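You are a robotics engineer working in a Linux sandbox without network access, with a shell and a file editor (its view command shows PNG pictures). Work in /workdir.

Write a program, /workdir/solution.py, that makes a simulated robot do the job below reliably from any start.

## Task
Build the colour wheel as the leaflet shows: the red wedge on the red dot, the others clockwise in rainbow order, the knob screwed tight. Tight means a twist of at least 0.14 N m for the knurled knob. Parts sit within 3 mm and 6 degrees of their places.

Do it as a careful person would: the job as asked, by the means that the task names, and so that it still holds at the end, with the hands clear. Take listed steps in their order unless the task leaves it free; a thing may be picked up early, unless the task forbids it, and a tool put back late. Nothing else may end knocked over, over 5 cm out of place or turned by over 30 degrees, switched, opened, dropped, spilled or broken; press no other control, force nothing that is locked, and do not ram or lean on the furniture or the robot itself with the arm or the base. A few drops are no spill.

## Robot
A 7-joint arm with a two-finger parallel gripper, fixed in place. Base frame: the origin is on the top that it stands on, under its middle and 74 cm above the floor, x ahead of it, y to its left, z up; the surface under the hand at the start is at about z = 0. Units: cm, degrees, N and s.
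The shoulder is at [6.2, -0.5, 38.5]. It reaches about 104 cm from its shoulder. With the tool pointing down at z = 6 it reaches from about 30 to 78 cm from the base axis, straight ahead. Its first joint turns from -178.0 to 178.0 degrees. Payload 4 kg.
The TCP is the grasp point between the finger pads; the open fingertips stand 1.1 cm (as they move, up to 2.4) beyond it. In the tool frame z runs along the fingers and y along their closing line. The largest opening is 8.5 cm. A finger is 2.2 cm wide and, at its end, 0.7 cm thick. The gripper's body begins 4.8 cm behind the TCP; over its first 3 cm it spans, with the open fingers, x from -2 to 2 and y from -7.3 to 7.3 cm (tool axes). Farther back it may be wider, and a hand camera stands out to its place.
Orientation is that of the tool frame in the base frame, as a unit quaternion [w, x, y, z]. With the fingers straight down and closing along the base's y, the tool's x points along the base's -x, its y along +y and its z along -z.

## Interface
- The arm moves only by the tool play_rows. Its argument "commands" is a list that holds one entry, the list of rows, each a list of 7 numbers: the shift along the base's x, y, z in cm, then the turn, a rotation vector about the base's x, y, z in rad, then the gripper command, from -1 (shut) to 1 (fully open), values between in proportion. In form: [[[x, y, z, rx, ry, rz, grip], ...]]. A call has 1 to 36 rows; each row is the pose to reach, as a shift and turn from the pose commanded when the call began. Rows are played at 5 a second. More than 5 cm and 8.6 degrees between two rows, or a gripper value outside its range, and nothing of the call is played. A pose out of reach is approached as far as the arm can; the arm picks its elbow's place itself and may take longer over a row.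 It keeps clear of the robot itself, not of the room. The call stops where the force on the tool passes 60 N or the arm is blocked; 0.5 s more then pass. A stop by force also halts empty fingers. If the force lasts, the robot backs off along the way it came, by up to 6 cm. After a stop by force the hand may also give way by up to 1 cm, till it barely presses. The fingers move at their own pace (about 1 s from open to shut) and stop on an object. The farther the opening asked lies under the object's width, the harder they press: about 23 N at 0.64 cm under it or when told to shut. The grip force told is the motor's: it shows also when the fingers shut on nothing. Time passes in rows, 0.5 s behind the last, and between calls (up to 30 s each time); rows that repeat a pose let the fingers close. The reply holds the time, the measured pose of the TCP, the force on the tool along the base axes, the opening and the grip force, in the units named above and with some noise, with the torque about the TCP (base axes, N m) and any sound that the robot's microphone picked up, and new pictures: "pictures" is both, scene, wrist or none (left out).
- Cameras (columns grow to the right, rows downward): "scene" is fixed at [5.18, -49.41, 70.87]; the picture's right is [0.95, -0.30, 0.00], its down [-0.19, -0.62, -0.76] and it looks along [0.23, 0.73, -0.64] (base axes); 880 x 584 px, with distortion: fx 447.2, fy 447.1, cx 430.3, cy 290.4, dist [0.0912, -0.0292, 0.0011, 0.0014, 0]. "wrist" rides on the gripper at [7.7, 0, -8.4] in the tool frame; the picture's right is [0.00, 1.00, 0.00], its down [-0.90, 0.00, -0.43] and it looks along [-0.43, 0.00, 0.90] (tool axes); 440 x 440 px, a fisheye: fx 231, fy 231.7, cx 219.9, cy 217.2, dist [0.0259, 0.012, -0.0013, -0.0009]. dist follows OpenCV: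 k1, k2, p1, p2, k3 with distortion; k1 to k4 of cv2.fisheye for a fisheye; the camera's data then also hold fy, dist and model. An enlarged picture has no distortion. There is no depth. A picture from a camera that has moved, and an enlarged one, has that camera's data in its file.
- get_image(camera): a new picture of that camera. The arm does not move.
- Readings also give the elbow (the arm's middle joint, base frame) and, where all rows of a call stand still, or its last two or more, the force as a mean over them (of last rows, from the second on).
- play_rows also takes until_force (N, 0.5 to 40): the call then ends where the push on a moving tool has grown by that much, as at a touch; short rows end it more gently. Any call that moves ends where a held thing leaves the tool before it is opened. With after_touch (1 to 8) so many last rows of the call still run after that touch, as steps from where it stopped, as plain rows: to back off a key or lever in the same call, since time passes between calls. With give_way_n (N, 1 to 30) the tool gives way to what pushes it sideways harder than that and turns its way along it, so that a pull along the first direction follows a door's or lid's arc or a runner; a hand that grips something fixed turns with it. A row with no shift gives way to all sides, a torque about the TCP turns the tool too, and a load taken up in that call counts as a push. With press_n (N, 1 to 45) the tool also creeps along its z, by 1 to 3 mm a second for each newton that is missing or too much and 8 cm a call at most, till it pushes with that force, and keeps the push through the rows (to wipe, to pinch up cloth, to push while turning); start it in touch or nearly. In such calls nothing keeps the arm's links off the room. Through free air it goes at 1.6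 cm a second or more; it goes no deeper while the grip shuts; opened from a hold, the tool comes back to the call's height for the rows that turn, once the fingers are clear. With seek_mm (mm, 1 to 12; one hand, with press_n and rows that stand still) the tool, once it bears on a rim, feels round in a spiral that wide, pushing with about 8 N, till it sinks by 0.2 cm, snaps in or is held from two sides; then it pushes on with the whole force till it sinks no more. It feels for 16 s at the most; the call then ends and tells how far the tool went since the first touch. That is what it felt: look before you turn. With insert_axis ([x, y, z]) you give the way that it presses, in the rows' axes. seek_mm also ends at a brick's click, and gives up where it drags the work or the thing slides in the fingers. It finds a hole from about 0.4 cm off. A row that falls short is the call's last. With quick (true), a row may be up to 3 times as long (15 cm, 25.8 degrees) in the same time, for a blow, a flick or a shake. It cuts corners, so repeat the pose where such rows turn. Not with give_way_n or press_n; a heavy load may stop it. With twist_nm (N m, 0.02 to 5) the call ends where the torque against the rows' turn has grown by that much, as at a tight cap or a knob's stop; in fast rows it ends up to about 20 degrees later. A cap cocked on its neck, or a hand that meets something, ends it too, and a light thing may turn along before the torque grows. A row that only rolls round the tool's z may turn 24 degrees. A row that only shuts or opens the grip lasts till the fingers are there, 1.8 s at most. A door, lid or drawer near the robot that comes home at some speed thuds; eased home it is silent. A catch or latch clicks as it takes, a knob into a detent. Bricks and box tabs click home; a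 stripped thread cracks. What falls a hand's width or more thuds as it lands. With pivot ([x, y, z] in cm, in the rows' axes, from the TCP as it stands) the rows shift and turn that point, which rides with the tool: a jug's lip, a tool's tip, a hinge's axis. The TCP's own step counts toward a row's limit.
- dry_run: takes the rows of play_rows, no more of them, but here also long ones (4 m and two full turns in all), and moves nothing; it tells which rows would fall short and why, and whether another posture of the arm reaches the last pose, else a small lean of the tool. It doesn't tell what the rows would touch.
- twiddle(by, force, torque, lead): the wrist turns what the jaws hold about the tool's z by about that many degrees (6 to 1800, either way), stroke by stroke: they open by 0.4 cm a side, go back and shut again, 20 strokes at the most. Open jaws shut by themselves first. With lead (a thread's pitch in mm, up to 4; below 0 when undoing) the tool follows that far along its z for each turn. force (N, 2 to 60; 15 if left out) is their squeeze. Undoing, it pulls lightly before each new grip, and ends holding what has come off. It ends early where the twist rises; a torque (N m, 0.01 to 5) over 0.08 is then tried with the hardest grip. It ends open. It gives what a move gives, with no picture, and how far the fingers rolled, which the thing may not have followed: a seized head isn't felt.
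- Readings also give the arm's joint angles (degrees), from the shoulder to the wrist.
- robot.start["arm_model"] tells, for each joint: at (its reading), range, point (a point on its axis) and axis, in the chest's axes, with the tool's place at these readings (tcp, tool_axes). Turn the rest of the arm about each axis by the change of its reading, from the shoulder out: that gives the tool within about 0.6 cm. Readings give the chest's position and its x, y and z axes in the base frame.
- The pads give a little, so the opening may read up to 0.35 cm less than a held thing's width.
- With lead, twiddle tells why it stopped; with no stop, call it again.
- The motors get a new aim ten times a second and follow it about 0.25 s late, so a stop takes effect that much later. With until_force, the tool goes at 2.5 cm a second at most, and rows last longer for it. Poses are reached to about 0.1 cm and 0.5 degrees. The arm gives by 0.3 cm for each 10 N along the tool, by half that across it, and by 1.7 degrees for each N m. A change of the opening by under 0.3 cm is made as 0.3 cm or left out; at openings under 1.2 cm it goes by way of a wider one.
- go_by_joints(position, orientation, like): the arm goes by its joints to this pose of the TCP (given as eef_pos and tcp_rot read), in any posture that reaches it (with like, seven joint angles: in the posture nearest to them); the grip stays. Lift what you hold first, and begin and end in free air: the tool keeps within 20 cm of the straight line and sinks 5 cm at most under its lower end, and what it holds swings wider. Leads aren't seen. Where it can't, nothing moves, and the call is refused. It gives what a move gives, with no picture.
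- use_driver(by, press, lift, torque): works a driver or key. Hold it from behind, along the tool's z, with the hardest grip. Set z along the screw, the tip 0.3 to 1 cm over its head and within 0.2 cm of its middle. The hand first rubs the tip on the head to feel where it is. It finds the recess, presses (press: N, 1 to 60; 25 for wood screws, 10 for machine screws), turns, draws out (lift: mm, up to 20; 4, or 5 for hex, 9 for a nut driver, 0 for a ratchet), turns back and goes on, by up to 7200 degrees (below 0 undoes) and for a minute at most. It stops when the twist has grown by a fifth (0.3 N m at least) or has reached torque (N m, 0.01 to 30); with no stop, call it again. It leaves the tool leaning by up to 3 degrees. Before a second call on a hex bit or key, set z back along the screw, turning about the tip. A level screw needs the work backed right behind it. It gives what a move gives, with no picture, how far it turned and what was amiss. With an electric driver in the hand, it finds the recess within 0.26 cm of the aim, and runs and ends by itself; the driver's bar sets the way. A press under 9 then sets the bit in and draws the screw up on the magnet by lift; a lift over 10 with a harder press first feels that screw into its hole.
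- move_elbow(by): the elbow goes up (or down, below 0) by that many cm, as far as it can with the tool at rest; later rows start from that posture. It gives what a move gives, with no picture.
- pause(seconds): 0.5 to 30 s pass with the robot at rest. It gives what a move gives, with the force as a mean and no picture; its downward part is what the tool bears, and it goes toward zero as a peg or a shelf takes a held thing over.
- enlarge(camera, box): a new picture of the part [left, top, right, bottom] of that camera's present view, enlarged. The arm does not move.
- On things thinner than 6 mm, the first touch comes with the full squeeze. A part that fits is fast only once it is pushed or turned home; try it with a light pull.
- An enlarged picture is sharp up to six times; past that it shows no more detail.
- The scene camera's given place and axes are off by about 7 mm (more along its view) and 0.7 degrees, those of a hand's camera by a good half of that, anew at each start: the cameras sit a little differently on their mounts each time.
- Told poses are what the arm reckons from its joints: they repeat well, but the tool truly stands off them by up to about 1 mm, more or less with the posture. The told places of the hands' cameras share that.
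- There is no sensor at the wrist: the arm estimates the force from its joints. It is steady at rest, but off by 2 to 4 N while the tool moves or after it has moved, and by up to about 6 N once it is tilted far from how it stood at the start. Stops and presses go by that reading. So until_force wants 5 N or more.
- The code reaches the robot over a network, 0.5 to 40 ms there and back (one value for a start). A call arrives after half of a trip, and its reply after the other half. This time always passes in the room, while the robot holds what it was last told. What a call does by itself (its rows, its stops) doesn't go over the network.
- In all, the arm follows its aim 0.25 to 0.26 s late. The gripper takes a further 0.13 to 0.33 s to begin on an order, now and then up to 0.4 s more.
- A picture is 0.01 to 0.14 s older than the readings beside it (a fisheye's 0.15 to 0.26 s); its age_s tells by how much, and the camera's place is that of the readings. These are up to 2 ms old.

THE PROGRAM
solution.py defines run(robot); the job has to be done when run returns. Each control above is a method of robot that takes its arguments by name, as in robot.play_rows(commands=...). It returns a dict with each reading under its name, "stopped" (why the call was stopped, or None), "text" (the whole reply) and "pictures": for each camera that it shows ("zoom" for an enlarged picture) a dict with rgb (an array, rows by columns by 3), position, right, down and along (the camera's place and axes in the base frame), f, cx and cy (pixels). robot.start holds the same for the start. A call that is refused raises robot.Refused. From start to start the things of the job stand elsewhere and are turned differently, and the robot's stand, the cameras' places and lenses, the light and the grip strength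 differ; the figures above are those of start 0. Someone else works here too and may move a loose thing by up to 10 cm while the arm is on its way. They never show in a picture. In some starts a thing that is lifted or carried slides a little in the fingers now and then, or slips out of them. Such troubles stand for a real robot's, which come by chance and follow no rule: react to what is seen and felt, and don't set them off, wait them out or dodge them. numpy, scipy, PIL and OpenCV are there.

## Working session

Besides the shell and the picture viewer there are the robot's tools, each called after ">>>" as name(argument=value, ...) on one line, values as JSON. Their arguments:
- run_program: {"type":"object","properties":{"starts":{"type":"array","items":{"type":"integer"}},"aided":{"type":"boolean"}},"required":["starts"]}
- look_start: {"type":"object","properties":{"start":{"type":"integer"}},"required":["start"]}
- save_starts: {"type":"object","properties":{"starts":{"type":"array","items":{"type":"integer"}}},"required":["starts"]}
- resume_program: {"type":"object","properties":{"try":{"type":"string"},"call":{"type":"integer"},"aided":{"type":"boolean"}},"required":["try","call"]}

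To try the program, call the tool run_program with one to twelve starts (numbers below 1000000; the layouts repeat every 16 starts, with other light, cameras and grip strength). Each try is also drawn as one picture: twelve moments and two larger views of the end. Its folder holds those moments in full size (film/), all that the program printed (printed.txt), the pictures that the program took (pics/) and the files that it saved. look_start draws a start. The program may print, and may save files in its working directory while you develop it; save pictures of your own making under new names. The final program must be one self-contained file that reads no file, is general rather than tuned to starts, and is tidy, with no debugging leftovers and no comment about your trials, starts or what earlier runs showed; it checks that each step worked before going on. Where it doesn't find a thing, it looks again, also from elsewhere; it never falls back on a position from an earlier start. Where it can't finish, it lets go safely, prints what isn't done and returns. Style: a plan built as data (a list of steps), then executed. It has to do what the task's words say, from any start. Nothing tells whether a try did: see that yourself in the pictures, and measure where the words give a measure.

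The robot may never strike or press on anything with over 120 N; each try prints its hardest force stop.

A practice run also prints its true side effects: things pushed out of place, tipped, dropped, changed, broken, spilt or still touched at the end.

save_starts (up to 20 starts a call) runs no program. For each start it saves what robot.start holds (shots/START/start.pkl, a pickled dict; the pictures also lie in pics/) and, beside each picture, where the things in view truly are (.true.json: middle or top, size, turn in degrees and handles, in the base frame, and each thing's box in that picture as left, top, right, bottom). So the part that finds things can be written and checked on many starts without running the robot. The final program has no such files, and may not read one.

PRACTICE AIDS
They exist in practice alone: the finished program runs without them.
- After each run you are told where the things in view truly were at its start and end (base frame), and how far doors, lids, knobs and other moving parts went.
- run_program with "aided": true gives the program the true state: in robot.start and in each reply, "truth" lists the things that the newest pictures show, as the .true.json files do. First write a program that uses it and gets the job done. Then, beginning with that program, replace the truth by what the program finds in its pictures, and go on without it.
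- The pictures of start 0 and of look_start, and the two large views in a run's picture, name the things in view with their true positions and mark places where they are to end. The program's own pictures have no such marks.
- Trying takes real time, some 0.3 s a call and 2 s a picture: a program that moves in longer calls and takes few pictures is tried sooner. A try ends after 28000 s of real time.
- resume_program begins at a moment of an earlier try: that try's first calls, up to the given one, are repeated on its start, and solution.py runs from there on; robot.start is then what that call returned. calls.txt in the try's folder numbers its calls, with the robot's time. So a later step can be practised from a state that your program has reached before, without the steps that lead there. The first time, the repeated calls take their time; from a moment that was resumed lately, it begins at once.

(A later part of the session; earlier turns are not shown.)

View /workdir/runs/017_start3/film.png

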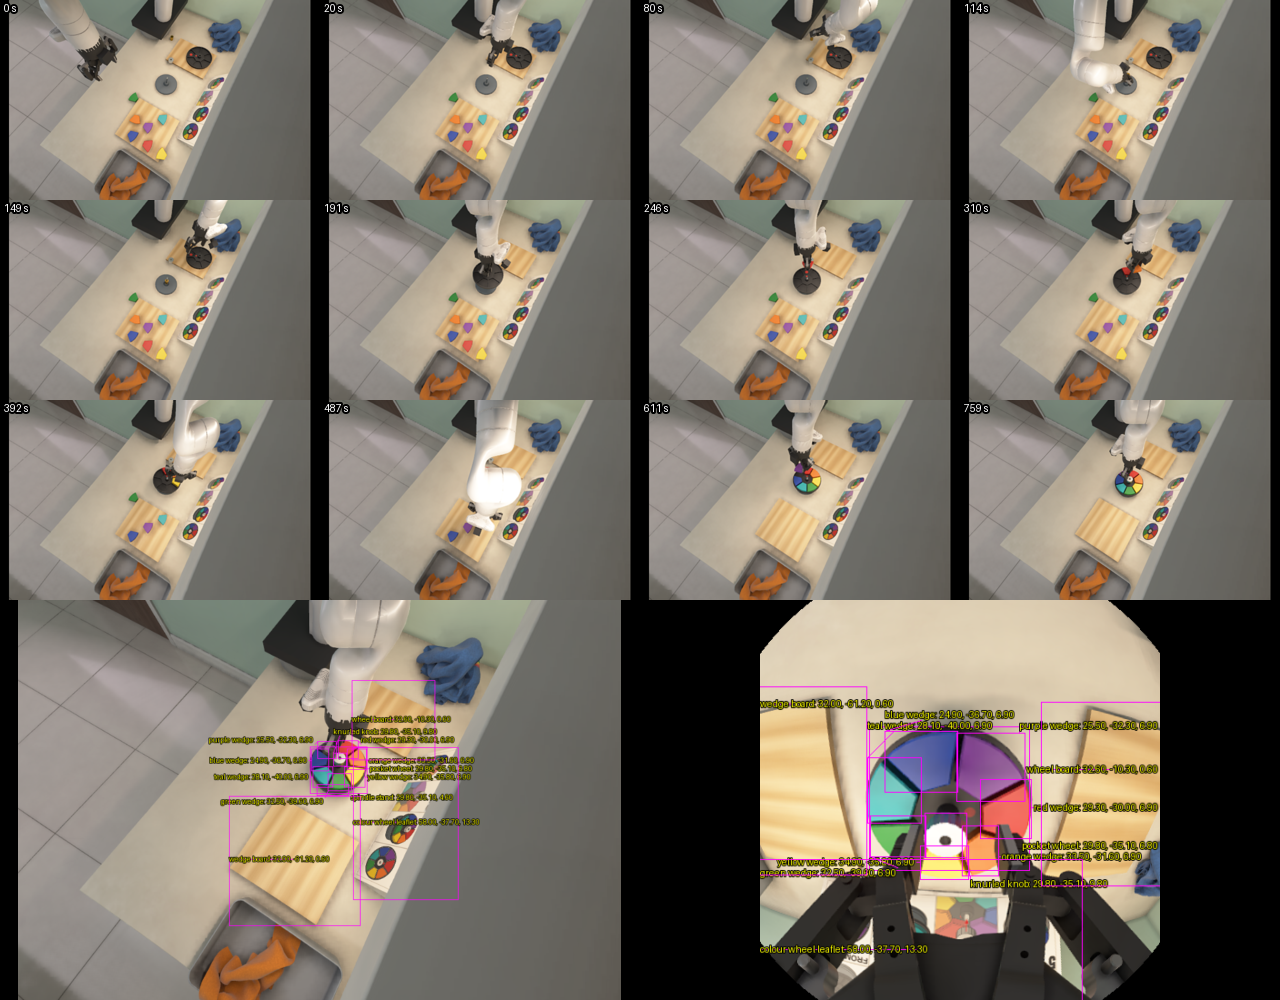

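```bash
cd /workdir/dev; ls; wc -l p[0-9]_*.py dbg.py; cat p1_core.py
```

```text
_all.py
base0.py
cal.pkl
cam.py
data.py
dbg.py
dims.py
ed.py
exp_collect.py
exp_phys.py
fit.pkl
fit2.pkl
h.py
meas.py
mk.sh
mont.py
old
p1_core.py
p2_view.py
p3_parts.py
p4_fit.py
p5_spot.py
p6_scout.py
p7_hands.py
p8_plan.py
room.py
sel.py
t1.py
t10.py
t11.py
t12.py
t13.py
t14.py
t15.py
t16.py
t17.py
t18.py
t19.py
t2.py
t20.py
t21.py
t22.py
t3.py
t4.py
t5.py
t6.py
t7.py
t8.py
t9.py
tr.sh
x8.npy
  359 p1_core.py
   92 p2_view.py
  156 p3_parts.py
  202 p4_fit.py
  213 p5_spot.py
  179 p6_scout.py
  272 p7_hands.py
  160 p8_plan.py
   83 dbg.py
 1716 total
"""Builds the colour wheel: bush, wheel, seven wedges and the knob go onto the spindle stand.

Lengths are in cm. A pose is a 4 x 4 matrix. A part's own frame has z along its axis and the origin
at its middle; a wedge's x points to its arc and the wheel's x to its red dots.
"""
from collections import namedtuple
from copy import copy
from itertools import combinations, product

import cv2
import numpy as np
from numpy.linalg import inv as inverse
from scipy.spatial.transform import Rotation

X, Y, Z = np.eye(3)


class Trouble(Exception):
    """A step did not work out; the text says why."""


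# ---------------------------------------------------------------- poses

def pose(rotation=None, position=(0, 0, 0)):
    result = np.eye(4)
    if rotation is not None:
        result[:3, :3] = rotation
    result[:3, 3] = position
    return result


def at(x=0.0, y=0.0, z=0.0):
    return pose(None, (x, y, z))


def about(axis, degrees):
    return pose(Rotation.from_rotvec(np.radians(degrees) * np.asarray(axis, float)).as_matrix())


def shifted(frame, shift):
    return pose(frame[:3, :3], frame[:3, 3] + shift)


def nudged(frame, step):
    """The frame shifted by step[:3] and turned by step[3:] (rad), both in its own axes."""
    return frame @ pose(cv2.Rodrigues(np.array(step[3:6], float))[0], step[:3])


def placed(frame, points):
    return np.asarray(points) @ frame[:3, :3].T + frame[:3, 3]


def unit(vectors):
    return vectors / (np.linalg.norm(vectors, axis=-1, keepdims=True) + 1e-12)


def angle(a, b):
    return float(np.degrees(np.arccos(np.clip(unit(a) @ unit(b), -1, 1))))


def bearing(vector):
    return float(np.degrees(np.arctan2(vector[1], vector[0])))


def distance(a, b):
    return float(np.linalg.norm(a[:3, 3] - b[:3, 3]))


def turn_between(a, b):
    """The rotation vector, in base axes, that takes frame a's axes to frame b's."""
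    return Rotation.from_matrix(b[:3, :3] @ a[:3, :3].T).as_rotvec()


def with_axis(frame, axis):
    """The frame turned the short way until its z lies along the axis."""
    swing = about(unit(np.cross(frame[:3, 2], axis)), angle(frame[:3, 2], axis))
    return pose(swing[:3, :3] @ frame[:3, :3], frame[:3, 3])


def ring(radius, z, count=48, x=0.0):
    turn = np.arange(count) * 2 * np.pi / count
    return np.c_[x + radius * np.cos(turn), radius * np.sin(turn), np.full(count, z)]


def drum(radius, low, high, count=48):
    return np.vstack([ring(radius, low, count), ring(radius, high, count)])


def block(xs, ys, zs):
    return np.array(list(product(xs, ys, zs)), float)


def rectangle(width, length, z, rounding=0.0):
    corners = np.array([(1, 1, 0), (-1, 1, 0), (-1, -1, 0), (1, -1, 0)]) * [width / 2 - rounding, length / 2 - rounding, 0]
    arc = np.arange(5 if rounding else 1)
    return np.vstack([corner + ring(rounding, z, 16)[(arc + 4 * number) % 16] for number, corner in enumerate(corners)])


def yaws(step):
    return [about(Z, yaw) for yaw in np.arange(0, 360, step)]


def lowest(balls, frame):
    """The height of the lowest point of balls (x, y, z, radius) that ride with the frame."""
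    return float((placed(frame, balls[:, :3])[:, 2] - balls[:, 3]).min())


# ---------------------------------------------------------------- the robot's build

SHOULDER = np.array([6.0, 0.0, 38.5])
UPPER_ARM, FOREARM, WRIST_TO_TCP = 42.08, 31.43, 30.96
JOINT_LOW = np.array([-168, -115, -165, 12, -160, -111, -160])
JOINT_HIGH = np.array([168, 115, 165, 142, 160, 111, 160])
SWIVELS = (0, 15, -15, 30, -30, 45, -45, 60, -60)
WIDEST = 8.5
DOWN = pose(np.diag([-1.0, 1.0, -1.0]))


def fingertip(width):
    """How far the fingertips stand beyond the TCP at this opening."""
    return float(np.sqrt(5.715 ** 2 - (width / 2 - 0.47) ** 2) - 3.25)


def hand_balls(width):
    """Balls (x, y, z, radius in the tool frame) that cover the hand at this opening."""
    half, tip = width / 2, fingertip(width)
    knuckle, crank = np.array([half + 2.2, tip - 5.0]), np.array([6.2, -6.4 - 0.3 * width])
    side = [(x, half + 0.36, tip - 0.36, 0.36) for x in (-0.76, 0, 0.76)]
    side += [(x, half + 0.63, tip - back, 0.63) for x in (-0.5, 0.5) for back in (1.3, 2.2, 3.1)]
    side += [(x, half + 0.8, tip - 4.6, 0.95) for x in (-1.0, 1.0)]
    side += [(x, *spot, 0.95) for x in (-0.6, 0.6) for spot in np.linspace(knuckle, crank, 4)]
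    side += [(0, 1.3, -6.8, 2.0), (0, 2.5, -9.0, 2.2), (6.0, 3.0, -15.3, 2.3)]
    middle = [(0, 0, z, 4.0) for z in (-12.5, -16, -20, -24)]
    middle += [(-4, 0, -9.8, 2.1), (-4, 0, -11.3, 2.1), (5.3, 0, -11.5, 1.2), (8.3, 0, -10, 2.2),
               (6, 0, -15.3, 2.3)]
    return np.vstack([side, np.array(side) * [1, -1, 1, 1], middle])


def spin(degrees, first, second):
    result = np.eye(3)
    cos, sin = np.cos(np.radians(degrees)), np.sin(np.radians(degrees))
    result[[first, second, first, second], [first, second, second, first]] = cos, cos, -sin, sin
    return result


def forward(joints):
    """The tool's pose at these joint angles, and balls that cover the arm."""
    upper = spin(joints[0], 0, 1) @ spin(joints[1], 2, 0)
    fore = upper @ spin(-joints[2], 0, 1) @ spin(joints[3], 2, 0)
    tool = fore @ spin(-joints[4], 0, 1) @ spin(joints[5], 2, 0) @ spin(180 - joints[6], 0, 1)
    elbow = SHOULDER + UPPER_ARM * upper[:, 2]
    wrist = elbow + FOREARM * fore[:, 2]
    spots = np.vstack([np.linspace(SHOULDER, elbow, 9)[5:], np.linspace(elbow, wrist, 9)[1:]])
    radii = [5, 5, 5.5, 6.5, 5.5, 5, 5, 5, 5, 5, 5, 5.5]
    return pose(tool, wrist + WRIST_TO_TCP * tool[:, 2]), np.c_[spots, radii]


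def backward(tool, swivel, flipped=False):
    """Joint angles that reach the pose with the third joint at swivel, or None."""
    wrist = tool[:3, 3] - WRIST_TO_TCP * tool[:3, 2] - SHOULDER
    cos = (wrist @ wrist - UPPER_ARM ** 2 - FOREARM ** 2) / (2 * UPPER_ARM * FOREARM)
    if abs(cos) > 1:
        return None
    bend = np.degrees(np.arccos(cos))
    fore = spin(-swivel, 0, 1) @ spin(bend, 2, 0)
    reach = UPPER_ARM * Z + FOREARM * fore[:, 2]
    if np.hypot(*wrist[:2]) <= abs(reach[1]):
        return None
    out = np.sqrt(wrist[:2] @ wrist[:2] - reach[1] ** 2)
    heading = bearing(wrist) - bearing((out, reach[1]))
    lean = bearing((wrist[2], out)) - bearing((reach[2], reach[0]))
    rest = (spin(heading, 0, 1) @ spin(lean, 2, 0) @ fore).T @ tool[:3, :3] @ spin(180, 0, 1)
    roll, pitch, twist = -bearing(rest[:, 2]), angle(rest[:, 2], Z), -bearing(rest[2] * [-1, 1, 0])
    if flipped:
        roll, pitch, twist = roll + 180, -pitch, twist + 180
    joints = (np.array([heading, lean, swivel, bend, roll, pitch, twist]) + 180) % 360 - 180
    return joints if np.all((joints >= JOINT_LOW) & (joints <= JOINT_HIGH)) else None


# ---------------------------------------------------------------- what is in the way

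FACETS = unit(np.vstack([ring(1, -1, 28), ring(1, 0, 28), ring(1, 1, 28), Z, -Z]))
BOARD_TOP = 1.2
MOUNT = [block((-9, 12.6), (-14, 22.8), (7.0, 10.3)), drum(11.8, 0, 8), drum(5.5, 8, 40) + [6, 0, 0],
         drum(5.5, 8, 12) + [-6, 18.5, 0], drum(4, 8, 120) + [-6, 18.5, 0]]
# The bench frame has its origin under the middle of the wedge board and y towards the wall.
FURNITURE = {
    "cabinet": block((-90, 36), (7, 40), (56.5, 130)),
    "back wall": block((-90, 90), (35, 60), (0, 130)),
    "side wall": block((-110, -82), (-90, 40), (0, 130)),
    "cloth": block((-85, -67), (1, 28), (0, 7.5)),
    "leaflet": np.vstack([block((-51, -2), (14.5, 38), (0, 1)), block((-51, -2), (33, 38), (28,))]),
}


class Obstacles:
    """Convex solids, each kept as the planes that enclose it."""

    def __init__(self, solids):
        normals = [FACETS @ frame[:3, :3].T for frame, _ in solids]
        self.limits = np.array([(placed(frame, points) @ facets.T).max(0)
                                for (frame, points), facets in zip(solids, normals)])
        self.normals = np.vstack(normals)

    def distances(self, points):
        """For each point, how far it lies outside the nearest solid."""
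        return ((points @ self.normals.T).reshape(len(points), *self.limits.shape) - self.limits).max(2).min(1)

    def gap(self, balls, frame=None):
        """The least distance from the balls to a solid or to the bench top."""
        middles = balls[:, :3] if frame is None else placed(frame, balls[:, :3])
        return float((np.minimum(self.distances(middles), middles[:, 2]) - balls[:, 3]).min())

    def hide(self, points, eye, margin=0.0):
        """For each point, whether a solid grown by the margin lies between it and the eye."""
        start = (points @ self.normals.T).reshape(len(points), *self.limits.shape) - self.limits - margin
        end = (self.normals @ eye).reshape(self.limits.shape) - self.limits - margin
        share = start / np.where(start == end, 1e-9, start - end)
        enter = np.where(start > 0, np.where(end > 0, np.inf, share), 0).max(2)
        leave = np.where((start <= 0) & (end > 0), share, 1).min(2)
        return (enter < leave).any(1)


def posture(path, obstacles, near):
    """The handiest joint angles from which the arm can follow the path, and their cost; or None."""
    best = None
    for swivel in SWIVELS:
        if best is not None and abs(swivel) / 10 > best[1]:
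            break
        for flipped in (False, True):
            chain = [backward(tool, swivel, flipped) for tool in path]
            if any(joints is None for joints in chain):
                continue
            if len(chain) > 1 and np.abs(np.diff(chain, axis=0)).max() > 40:
                continue
            gap = min(obstacles.gap(forward(joints)[1]) for joints in chain)
            margin = np.minimum(chain - JOINT_LOW, JOINT_HIGH - chain).min()
            cost = (abs(swivel) / 10 + max(0, 3 - gap) + max(0, 10 - margin) / 5
                    + max(0, 15 - np.abs(chain)[:, 5].min()) / 5
                    + max(0, abs(chain[0][4]) - 70) / 20 + np.abs(chain[0] - near).max() / 90)
            if gap > 0.3 and (best is None or cost < best[1]):
                best = chain[0], cost
    return best


# ---------------------------------------------------------------- moving

class Arm:
    """The robot's controls in terms of poses: tool is the measured pose, aim the commanded one."""

    def __init__(self, robot):
        self.robot = robot
        self.opening = WIDEST
        self.note(robot.start)

    def note(self, reply, aim=None):
        w, x, y, z = reply["tcp_rot"]
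        self.tool = pose(Rotation.from_quat([x, y, z, w]).as_matrix(), reply["eef_pos"])
        self.joints = np.array(reply["joint angles"], float)
        self.width = reply["grip_width"]
        reached = aim is not None and not reply["stopped"] and distance(aim, self.tool) < 1
        self.aim = aim if reached else self.tool

    def call(self, control, aim=None, **arguments):
        """Uses a control that moves the arm. Gives the reason if it was stopped."""
        try:
            reply = getattr(self.robot, control)(**arguments)
        except self.robot.Refused as refusal:
            raise Trouble(f"{control} was refused: {refusal}") from refusal
        self.note(reply, aim)
        return reply["stopped"]

    def rows(self, steps):
        grip = float(np.clip(2 * self.opening / WIDEST - 1, -1, 1))
        return [[[*map(float, step), grip] for step in steps]]

    def way_to(self, target):
        return np.r_[target[:3, 3] - self.aim[:3, 3], turn_between(self.aim, target)]

    def slide(self, target, pace=1.5, **options):
        """Goes straight to the target at pace cm a row. Gives the reason if it was stopped."""
        way = self.way_to(target)
        count = max(np.linalg.norm(way[:3]) / pace, np.linalg.norm(way[3:]) / 0.07)
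        count = int(np.clip(np.ceil(count), 1, 35))
        steps = [way * share for share in (*np.arange(1, count + 1) / count, 1)]
        return self.call("play_rows", target, commands=self.rows(steps), **options)

    def move(self, target, pace=1.5):
        """Goes straight to the target through free air."""
        stopped = self.slide(target, pace)
        if stopped or distance(self.tool, target) > 0.8:
            raise Trouble(f"a move fell short: {stopped or 'out of reach'}")

    def settle(self, target):
        """Goes to a target close by and takes out what is left between it and the measured pose."""
        self.move(target, 0.8)
        for _ in range(2):
            if distance(self.tool, target) > 0.025 or np.linalg.norm(turn_between(self.tool, target)) > 0.004:
                self.move(target @ inverse(self.tool) @ self.aim)

    def lower(self, depth, pace, force=6):
        """Goes down until it touches something, by depth at most. Gives the reason if it was stopped."""
        legs = int(depth / pace / 35) + 1
        for _ in range(legs):
            if stopped := self.slide(shifted(self.aim, -depth / legs * Z), pace, until_force=force):
                return stopped
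        return None

    def can_slide(self, target):
        try:
            answer = self.robot.dry_run(commands=self.rows([self.way_to(target)]))
        except self.robot.Refused:
            return False
        return "every row is in reach" in answer["text"]

    def grip(self, opening):
        if opening != self.opening:
            self.opening = opening
            self.call("play_rows", self.aim, commands=self.rows([np.zeros(6)] * 3))

    def jump(self, target, joints):
        x, y, z, w = Rotation.from_matrix(target[:3, :3]).as_quat()
        if stopped := self.call("go_by_joints", target, position=target[:3, 3].tolist(),
                                orientation=[float(w), float(x), float(y), float(z)], like=joints.tolist()):
            raise Trouble(f"a move fell short: {stopped}")

    def travel(self, target, joints, obstacles, balls):
        """Goes by its joints to the target, by way of higher postures if something is in the way."""

        def gap(angles):
            tool, arm = forward(angles)
            return min(obstacles.gap(balls, tool), obstacles.gap(arm) + 1.5)

        def is_free(start, end):
            count = int(np.abs(end - start).max() / 3) + 3
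            gaps = np.array([gap(angles) for angles in np.linspace(start, end, count)])
            return gaps.min() >= min(1.5, gaps[0] - 0.1, gaps[-1] - 0.1)

        def detours(tool, angles):
            outward = unit((tool[:3, 3] - SHOULDER) * [1, 1, 0])
            found = [backward(shifted(tool, rise * Z + out * outward), angles[2], angles[5] < 0)
                     for rise, out in ((5, 0), (5, 6), (5, -8), (10, 0), (10, 10), (10, -15))]
            found.append(np.array([angles[0], 8, 0, 122, 0, 50, angles[6]]))
            return [via for via in found if via is not None and gap(via) > 2]

        start = self.joints
        first, last = detours(self.tool, start), detours(target, joints)
        routes = [[]] + [[via] for via in first + last] + [list(pair) for pair in product(first, last)]
        for route in routes:
            stops = [start, *route, joints]
            if all(is_free(a, b) for a, b in zip(stops, stops[1:])):
                break
        else:
            raise Trouble("no free way for the arm")
        legs = [angles for a, b in zip(stops, stops[1:])
                for angles in np.linspace(a, b, int(abs(b[0] - a[0]) / 60) + 2)[1:]]
        for angles in legs[:-1]:
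            self.jump(forward(angles)[0], angles)
        self.jump(target, joints)
```

```bash
cd /workdir/dev; cat p2_view.py p3_parts.py
```

```text
# ---------------------------------------------------------------- pictures

def camera_pose(picture):
    axes = np.array([picture["right"], picture["down"], picture["along"]], float).T
    return pose(Rotation.from_matrix(axes).as_matrix(), picture["position"])


class View:
    """A picture with its camera's pose, and the hand's pose and opening when it was taken."""

    def __init__(self, picture, camera, tool=None, width=WIDEST):
        self.picture, self.camera, self.tool, self.width = picture, camera, tool, width
        self.rgb = np.asarray(picture["rgb"])
        self.smooth = cv2.GaussianBlur(self.rgb.astype(np.float32), (0, 0), 0.9)
        self.focal = np.array([picture["f"], picture.get("fy", picture["f"])], float)
        self.middle = np.array([picture["cx"], picture["cy"]], float)
        self.eye = camera[:3, 3]

    def pixels(self, points, camera=None):
        camera = self.camera if camera is None else camera
        local = (np.asarray(points) - camera[:3, 3]) @ camera[:3, :3]
        flat = local[..., :2] / np.maximum(local[..., 2:], 1e-3)
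        model = self.picture.get("model")
        if model in ("fisheye", "radial"):
            k = self.picture["dist"]
            off = np.linalg.norm(flat, axis=-1, keepdims=True) + 1e-9
            if model == "fisheye":
                bent = np.arctan(off)
                flat = flat / off * bent * np.polyval([*k[3::-1], 1], bent ** 2)
            else:
                flat = flat * np.polyval([k[1], k[0], 1], np.minimum(off, 1.7) ** 2)
        return flat * self.focal + self.middle

    def rays(self, pixels):
        """Directions through pixels of an enlarged picture, which has no distortion."""
        flat = (np.asarray(pixels, float) - self.middle) / self.focal
        return unit(np.concatenate([flat, np.ones_like(flat[..., :1])], -1) @ self.camera[:3, :3].T)

    def on_level(self, pixels, z):
        rays = self.rays(pixels)
        return self.eye + rays * (z - self.eye[2]) / rays[..., 2:]

    def scale(self, point):
        """Pixels per cm at this point."""
        return float(self.focal[0] / max(1.0, (point - self.eye) @ self.camera[:3, 2]))

    def corrected(self, step):
        view = copy(self)
        view.camera = nudged(self.camera, step)
        view.eye = view.camera[:3, 3]
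        return view

    def inside(self, pixels, margin=2):
        size = np.array(self.rgb.shape[1::-1])
        return np.all((pixels >= margin) & (pixels <= size - 1 - margin), axis=-1)


def sample(image, pixels):
    pixels = pixels.astype(np.float32)
    return cv2.remap(image, pixels[..., 0], pixels[..., 1], cv2.INTER_LINEAR,
                     borderMode=cv2.BORDER_REPLICATE)


class Eyes:
    """Takes pictures. The hand camera's pose comes from the tool's pose and its mounting."""

    def __init__(self, arm):
        self.arm = arm
        picture = arm.robot.get_image(camera="wrist")["pictures"]["wrist"]
        self.lens = View(picture, camera_pose(picture))
        self.mounting = inverse(arm.tool) @ self.lens.camera

    def from_hand(self, picture):
        return View(picture, self.arm.tool @ self.mounting, self.arm.tool, self.arm.width)

    def wide(self):
        return self.from_hand(self.arm.robot.get_image(camera="wrist")["pictures"]["wrist"])

    def scene(self):
        picture = self.arm.robot.get_image(camera="scene")["pictures"]["scene"]
        return View(picture, camera_pose(picture))

    def close_up(self, points):
        """An enlarged picture from the hand that takes in these points."""
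        size = self.lens.rgb.shape[0]
        pixels = np.clip(self.lens.pixels(points, self.arm.tool @ self.mounting), 0, size)
        half = float(np.clip(np.ptp(pixels, axis=0).max() / 2, size / 12, size / 2))
        middle = np.clip((pixels.min(0) + pixels.max(0)) / 2, half, size - half)
        box = np.clip(np.r_[middle - half, middle + half], 0, size).tolist()
        return self.from_hand(self.arm.robot.enlarge(camera="wrist", box=box)["pictures"]["zoom"])


# ---------------------------------------------------------------- the parts

COLOURS = ("red", "orange", "yellow", "green", "teal", "blue", "purple")
SECTOR = 360 / len(COLOURS)
POCKET_RADIUS = 5.15
POCKET_FLOOR, WHEEL_TOP, HUB_TOP = 0.4, 1.2, 2.6
CONE_TOP, SPINDLE_TOP = 3.05, 9.3


def sector(inner, outer, inset, z):
    """The outline of a wedge or a pocket, about the wheel's axis."""
    half = np.radians(SECTOR / 2)
    heel = (inner, inner * np.tan(half) - inset / np.cos(half))
    arc = np.linspace(-1, 1, 9) * (half - np.arcsin(inset / outer))
    flat = np.vstack([(heel[0], -heel[1]), np.c_[np.cos(arc), np.sin(arc)] * outer, heel])
    return np.c_[flat, np.full(len(flat), z)]


WEDGE = np.vstack([sector(3.0 + bevel, 7.3 - bevel, 0.23 + bevel, z)
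                   for bevel, z in ((0.15, -1), (0, -0.85), (0, 0.85), (0.15, 1))]) - POCKET_RADIUS * X
STAND = np.vstack([drum(6.5, 0, 1.2, 72), ring(6.1, 1.6, 72)])
SOLIDS = {
    "stand": [STAND, drum(1.7, 1.6, CONE_TOP), drum(0.4, CONE_TOP, SPINDLE_TOP)],
    "bush": [drum(1.0, -1.25, 1.25)],
    "wheel": [drum(7.8, 0, WHEEL_TOP, 72), drum(1.05, WHEEL_TOP, HUB_TOP)],
    "knob": [drum(1.6, -0.5, 1), drum(0.9, -1, -0.5)],
    **{colour: [WEDGE] for colour in COLOURS},
}
SCREW_TRAVEL, THREAD_PITCH_MM = 0.75, 1.25

# Where a part goes: the part that carries it, its pose there, and how far above that pose it enters.
Seat = namedtuple("Seat", "base pose entry")
SEATS = {
    "bush": Seat("stand", at(z=CONE_TOP + 1.25), SPINDLE_TOP - CONE_TOP),
    "wheel": Seat("stand", at(z=CONE_TOP + 2.5), SPINDLE_TOP - CONE_TOP - 2.5),
    **{colour: Seat("wheel", about(Z, -SECTOR * pocket) @ at(POCKET_RADIUS, 0, POCKET_FLOOR + 1),
                    WHEEL_TOP - POCKET_FLOOR) for pocket, colour in enumerate(COLOURS)},
    "knob": Seat("wheel", at(z=HUB_TOP + 1 + SCREW_TRAVEL), 0.4),
}

# The things that parts lie on or next to: their usual place in the bench frame, and their outlines.
PROPS = {
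    "wedge board": (at(0, 0), [rectangle(23, 26, z) for z in (0, BOARD_TOP)]),
    "wheel board": (at(-50, 0), [rectangle(19, 26, z) for z in (0, BOARD_TOP)]),
    "tub": (at(24, 8), [rectangle(18, 28, 7, 3)]),
}
BOARDS = ("wedge board", "wheel board")
TUB = np.vstack([rectangle(18.4, 28.4, z, 3) for z in (0, 7.2)])
LOOSE_THINGS = block((-200, 200), (-200, 200), (0, SPINDLE_TOP))
CRUISE = SPINDLE_TOP + 2.5


def extent(name):
    return float(np.abs(SOLIDS[name][0]).max())


class Bench:
    """What is known of the workplace: where each thing was last seen, and which parts are fitted."""

    def __init__(self, frame):
        self.parts = {}
        self.fitted = ["stand"]
        self.anchor(frame)

    def anchor(self, frame):
        self.frame = frame
        self.props = {name: frame @ place for name, (place, _) in PROPS.items()}

    def group(self, name):
        """The parts that move together with this one."""
        return self.fitted if name in self.fitted else [name]

    def update(self, name, frame):
        change = frame @ inverse(self.parts.setdefault(name, frame))
        for member in self.group(name):
            self.parts[member] = change @ self.parts[member]

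    def seat(self, name):
        base, place, _ = SEATS[name]
        frame = self.parts[base] @ place
        return frame if name in COLOURS else with_axis(frame, Z)

    def fixtures(self):
        return ([(np.eye(4), points) for points in MOUNT] + [(self.props["tub"], TUB)]
                + [(self.frame, points) for points in FURNITURE.values()])

    def boards(self):
        return [(self.props[name], np.vstack(PROPS[name][1])) for name in BOARDS]

    def solids(self, without=()):
        """The fixtures and the parts: all that can hide something."""
        return self.fixtures() + [(frame, points) for name, frame in self.parts.items() if name not in without
                                  for points in SOLIDS[name]]

    def obstacles(self, without=()):
        return Obstacles(self.solids(without) + self.boards())

    def airspace(self):
        """What the hand travels clear of: the fixtures, and any place where a loose thing may stand by now."""
        return Obstacles(self.fixtures() + [(np.eye(4), LOOSE_THINGS)])

    def taken(self, point, name):
        """Whether something other than the part is known to be at this point."""
        return (Obstacles(self.solids(self.group(name))).distances(point[None])[0] < 0.05
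                or Obstacles(self.fixtures()).distances(point[None])[0] < 0.7)

    def free_spot(self, name, near):
        """A level place with room for the part and the hand, at an easy reach and close to a point."""
        radius = extent(name) + 1.5
        things, boards = Obstacles(self.solids([name])), Obstacles(self.boards())
        best = None
        for point in placed(self.frame, block(np.arange(-62, 10, 2), np.arange(-22, 10, 2), (0,))):
            under = set(boards.distances(point + ring(radius, BOARD_TOP / 2, 12)) < 0)
            room = things.distances(point + [Z, 7 * Z]).min() - radius
            if len(under) == 1 and room > 0:
                cost = (max(0, 7 - room) + max(0, abs(np.linalg.norm((point - SHOULDER)[:2]) - 48) - 6) / 2
                        + np.linalg.norm(point - near) / 15)
                if best is None or cost < best[0]:
                    best = cost, point + BOARD_TOP * under.pop() * Z
        if best is None:
            raise Trouble(f"no room to set the {name} down")
        return best[1]


def viewpoint(arm, eyes, bench, point, reach, slope, others):
    """A tool pose and posture from which the hand's camera sees the point from about reach cm, at this
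    slope to the tool's axis, along a line that differs from those to the other eye points."""
    across = np.cross(unit((point - SHOULDER) * [1, 1, 0]), Z)
    balls, airspace, screens = hand_balls(arm.opening), bench.airspace(), Obstacles(bench.fixtures())
    options = []
    for yaw, lean, side, farther in product(yaws(30), (0, 15, -15, 30, -30, 45, -45, -60),
                                            (0, 0.3, -0.3), (1, 1.15, 1.35, 1.7)):
        tool = about(across, lean) @ yaw @ DOWN
        sight = tool[:3, :3] @ unit(np.array([slope, side, 1]))
        eye = point - reach * farther * sight
        tool[:3, 3] = eye - tool[:3, :3] @ eyes.mounting[:3, 3]
        slant = angle(sight, -Z)
        if slant < 65 and lowest(balls, tool) > CRUISE - 1 and all(angle(sight, point - other) > 28 for other in others):
            roll = np.degrees(np.linalg.norm(turn_between(arm.tool, tool)))
            options.append((abs(lean) / 20 + max(0, slant - 30) / 10 + 4 * (farther - 1) + abs(side) + roll / 120,
                            tool, eye))
    best = None
    for cost, tool, eye in sorted(options, key=lambda option: option[0]):
        if best is not None and cost > best[0] - 0.3:
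            break
        line = np.linspace(point + 5 * unit(eye - point), eye, 12)
        if airspace.gap(balls, tool) < 1.5 or screens.gap(np.c_[line, np.full(12, 0.7)]) < 0:
            continue
        found = posture([tool], airspace, arm.joints)
        if found and (best is None or cost + found[1] < best[0]):
            best = cost + found[1], tool, found[0]
    if best is None:
        raise Trouble("no viewpoint within reach")
    return best[1:]
```

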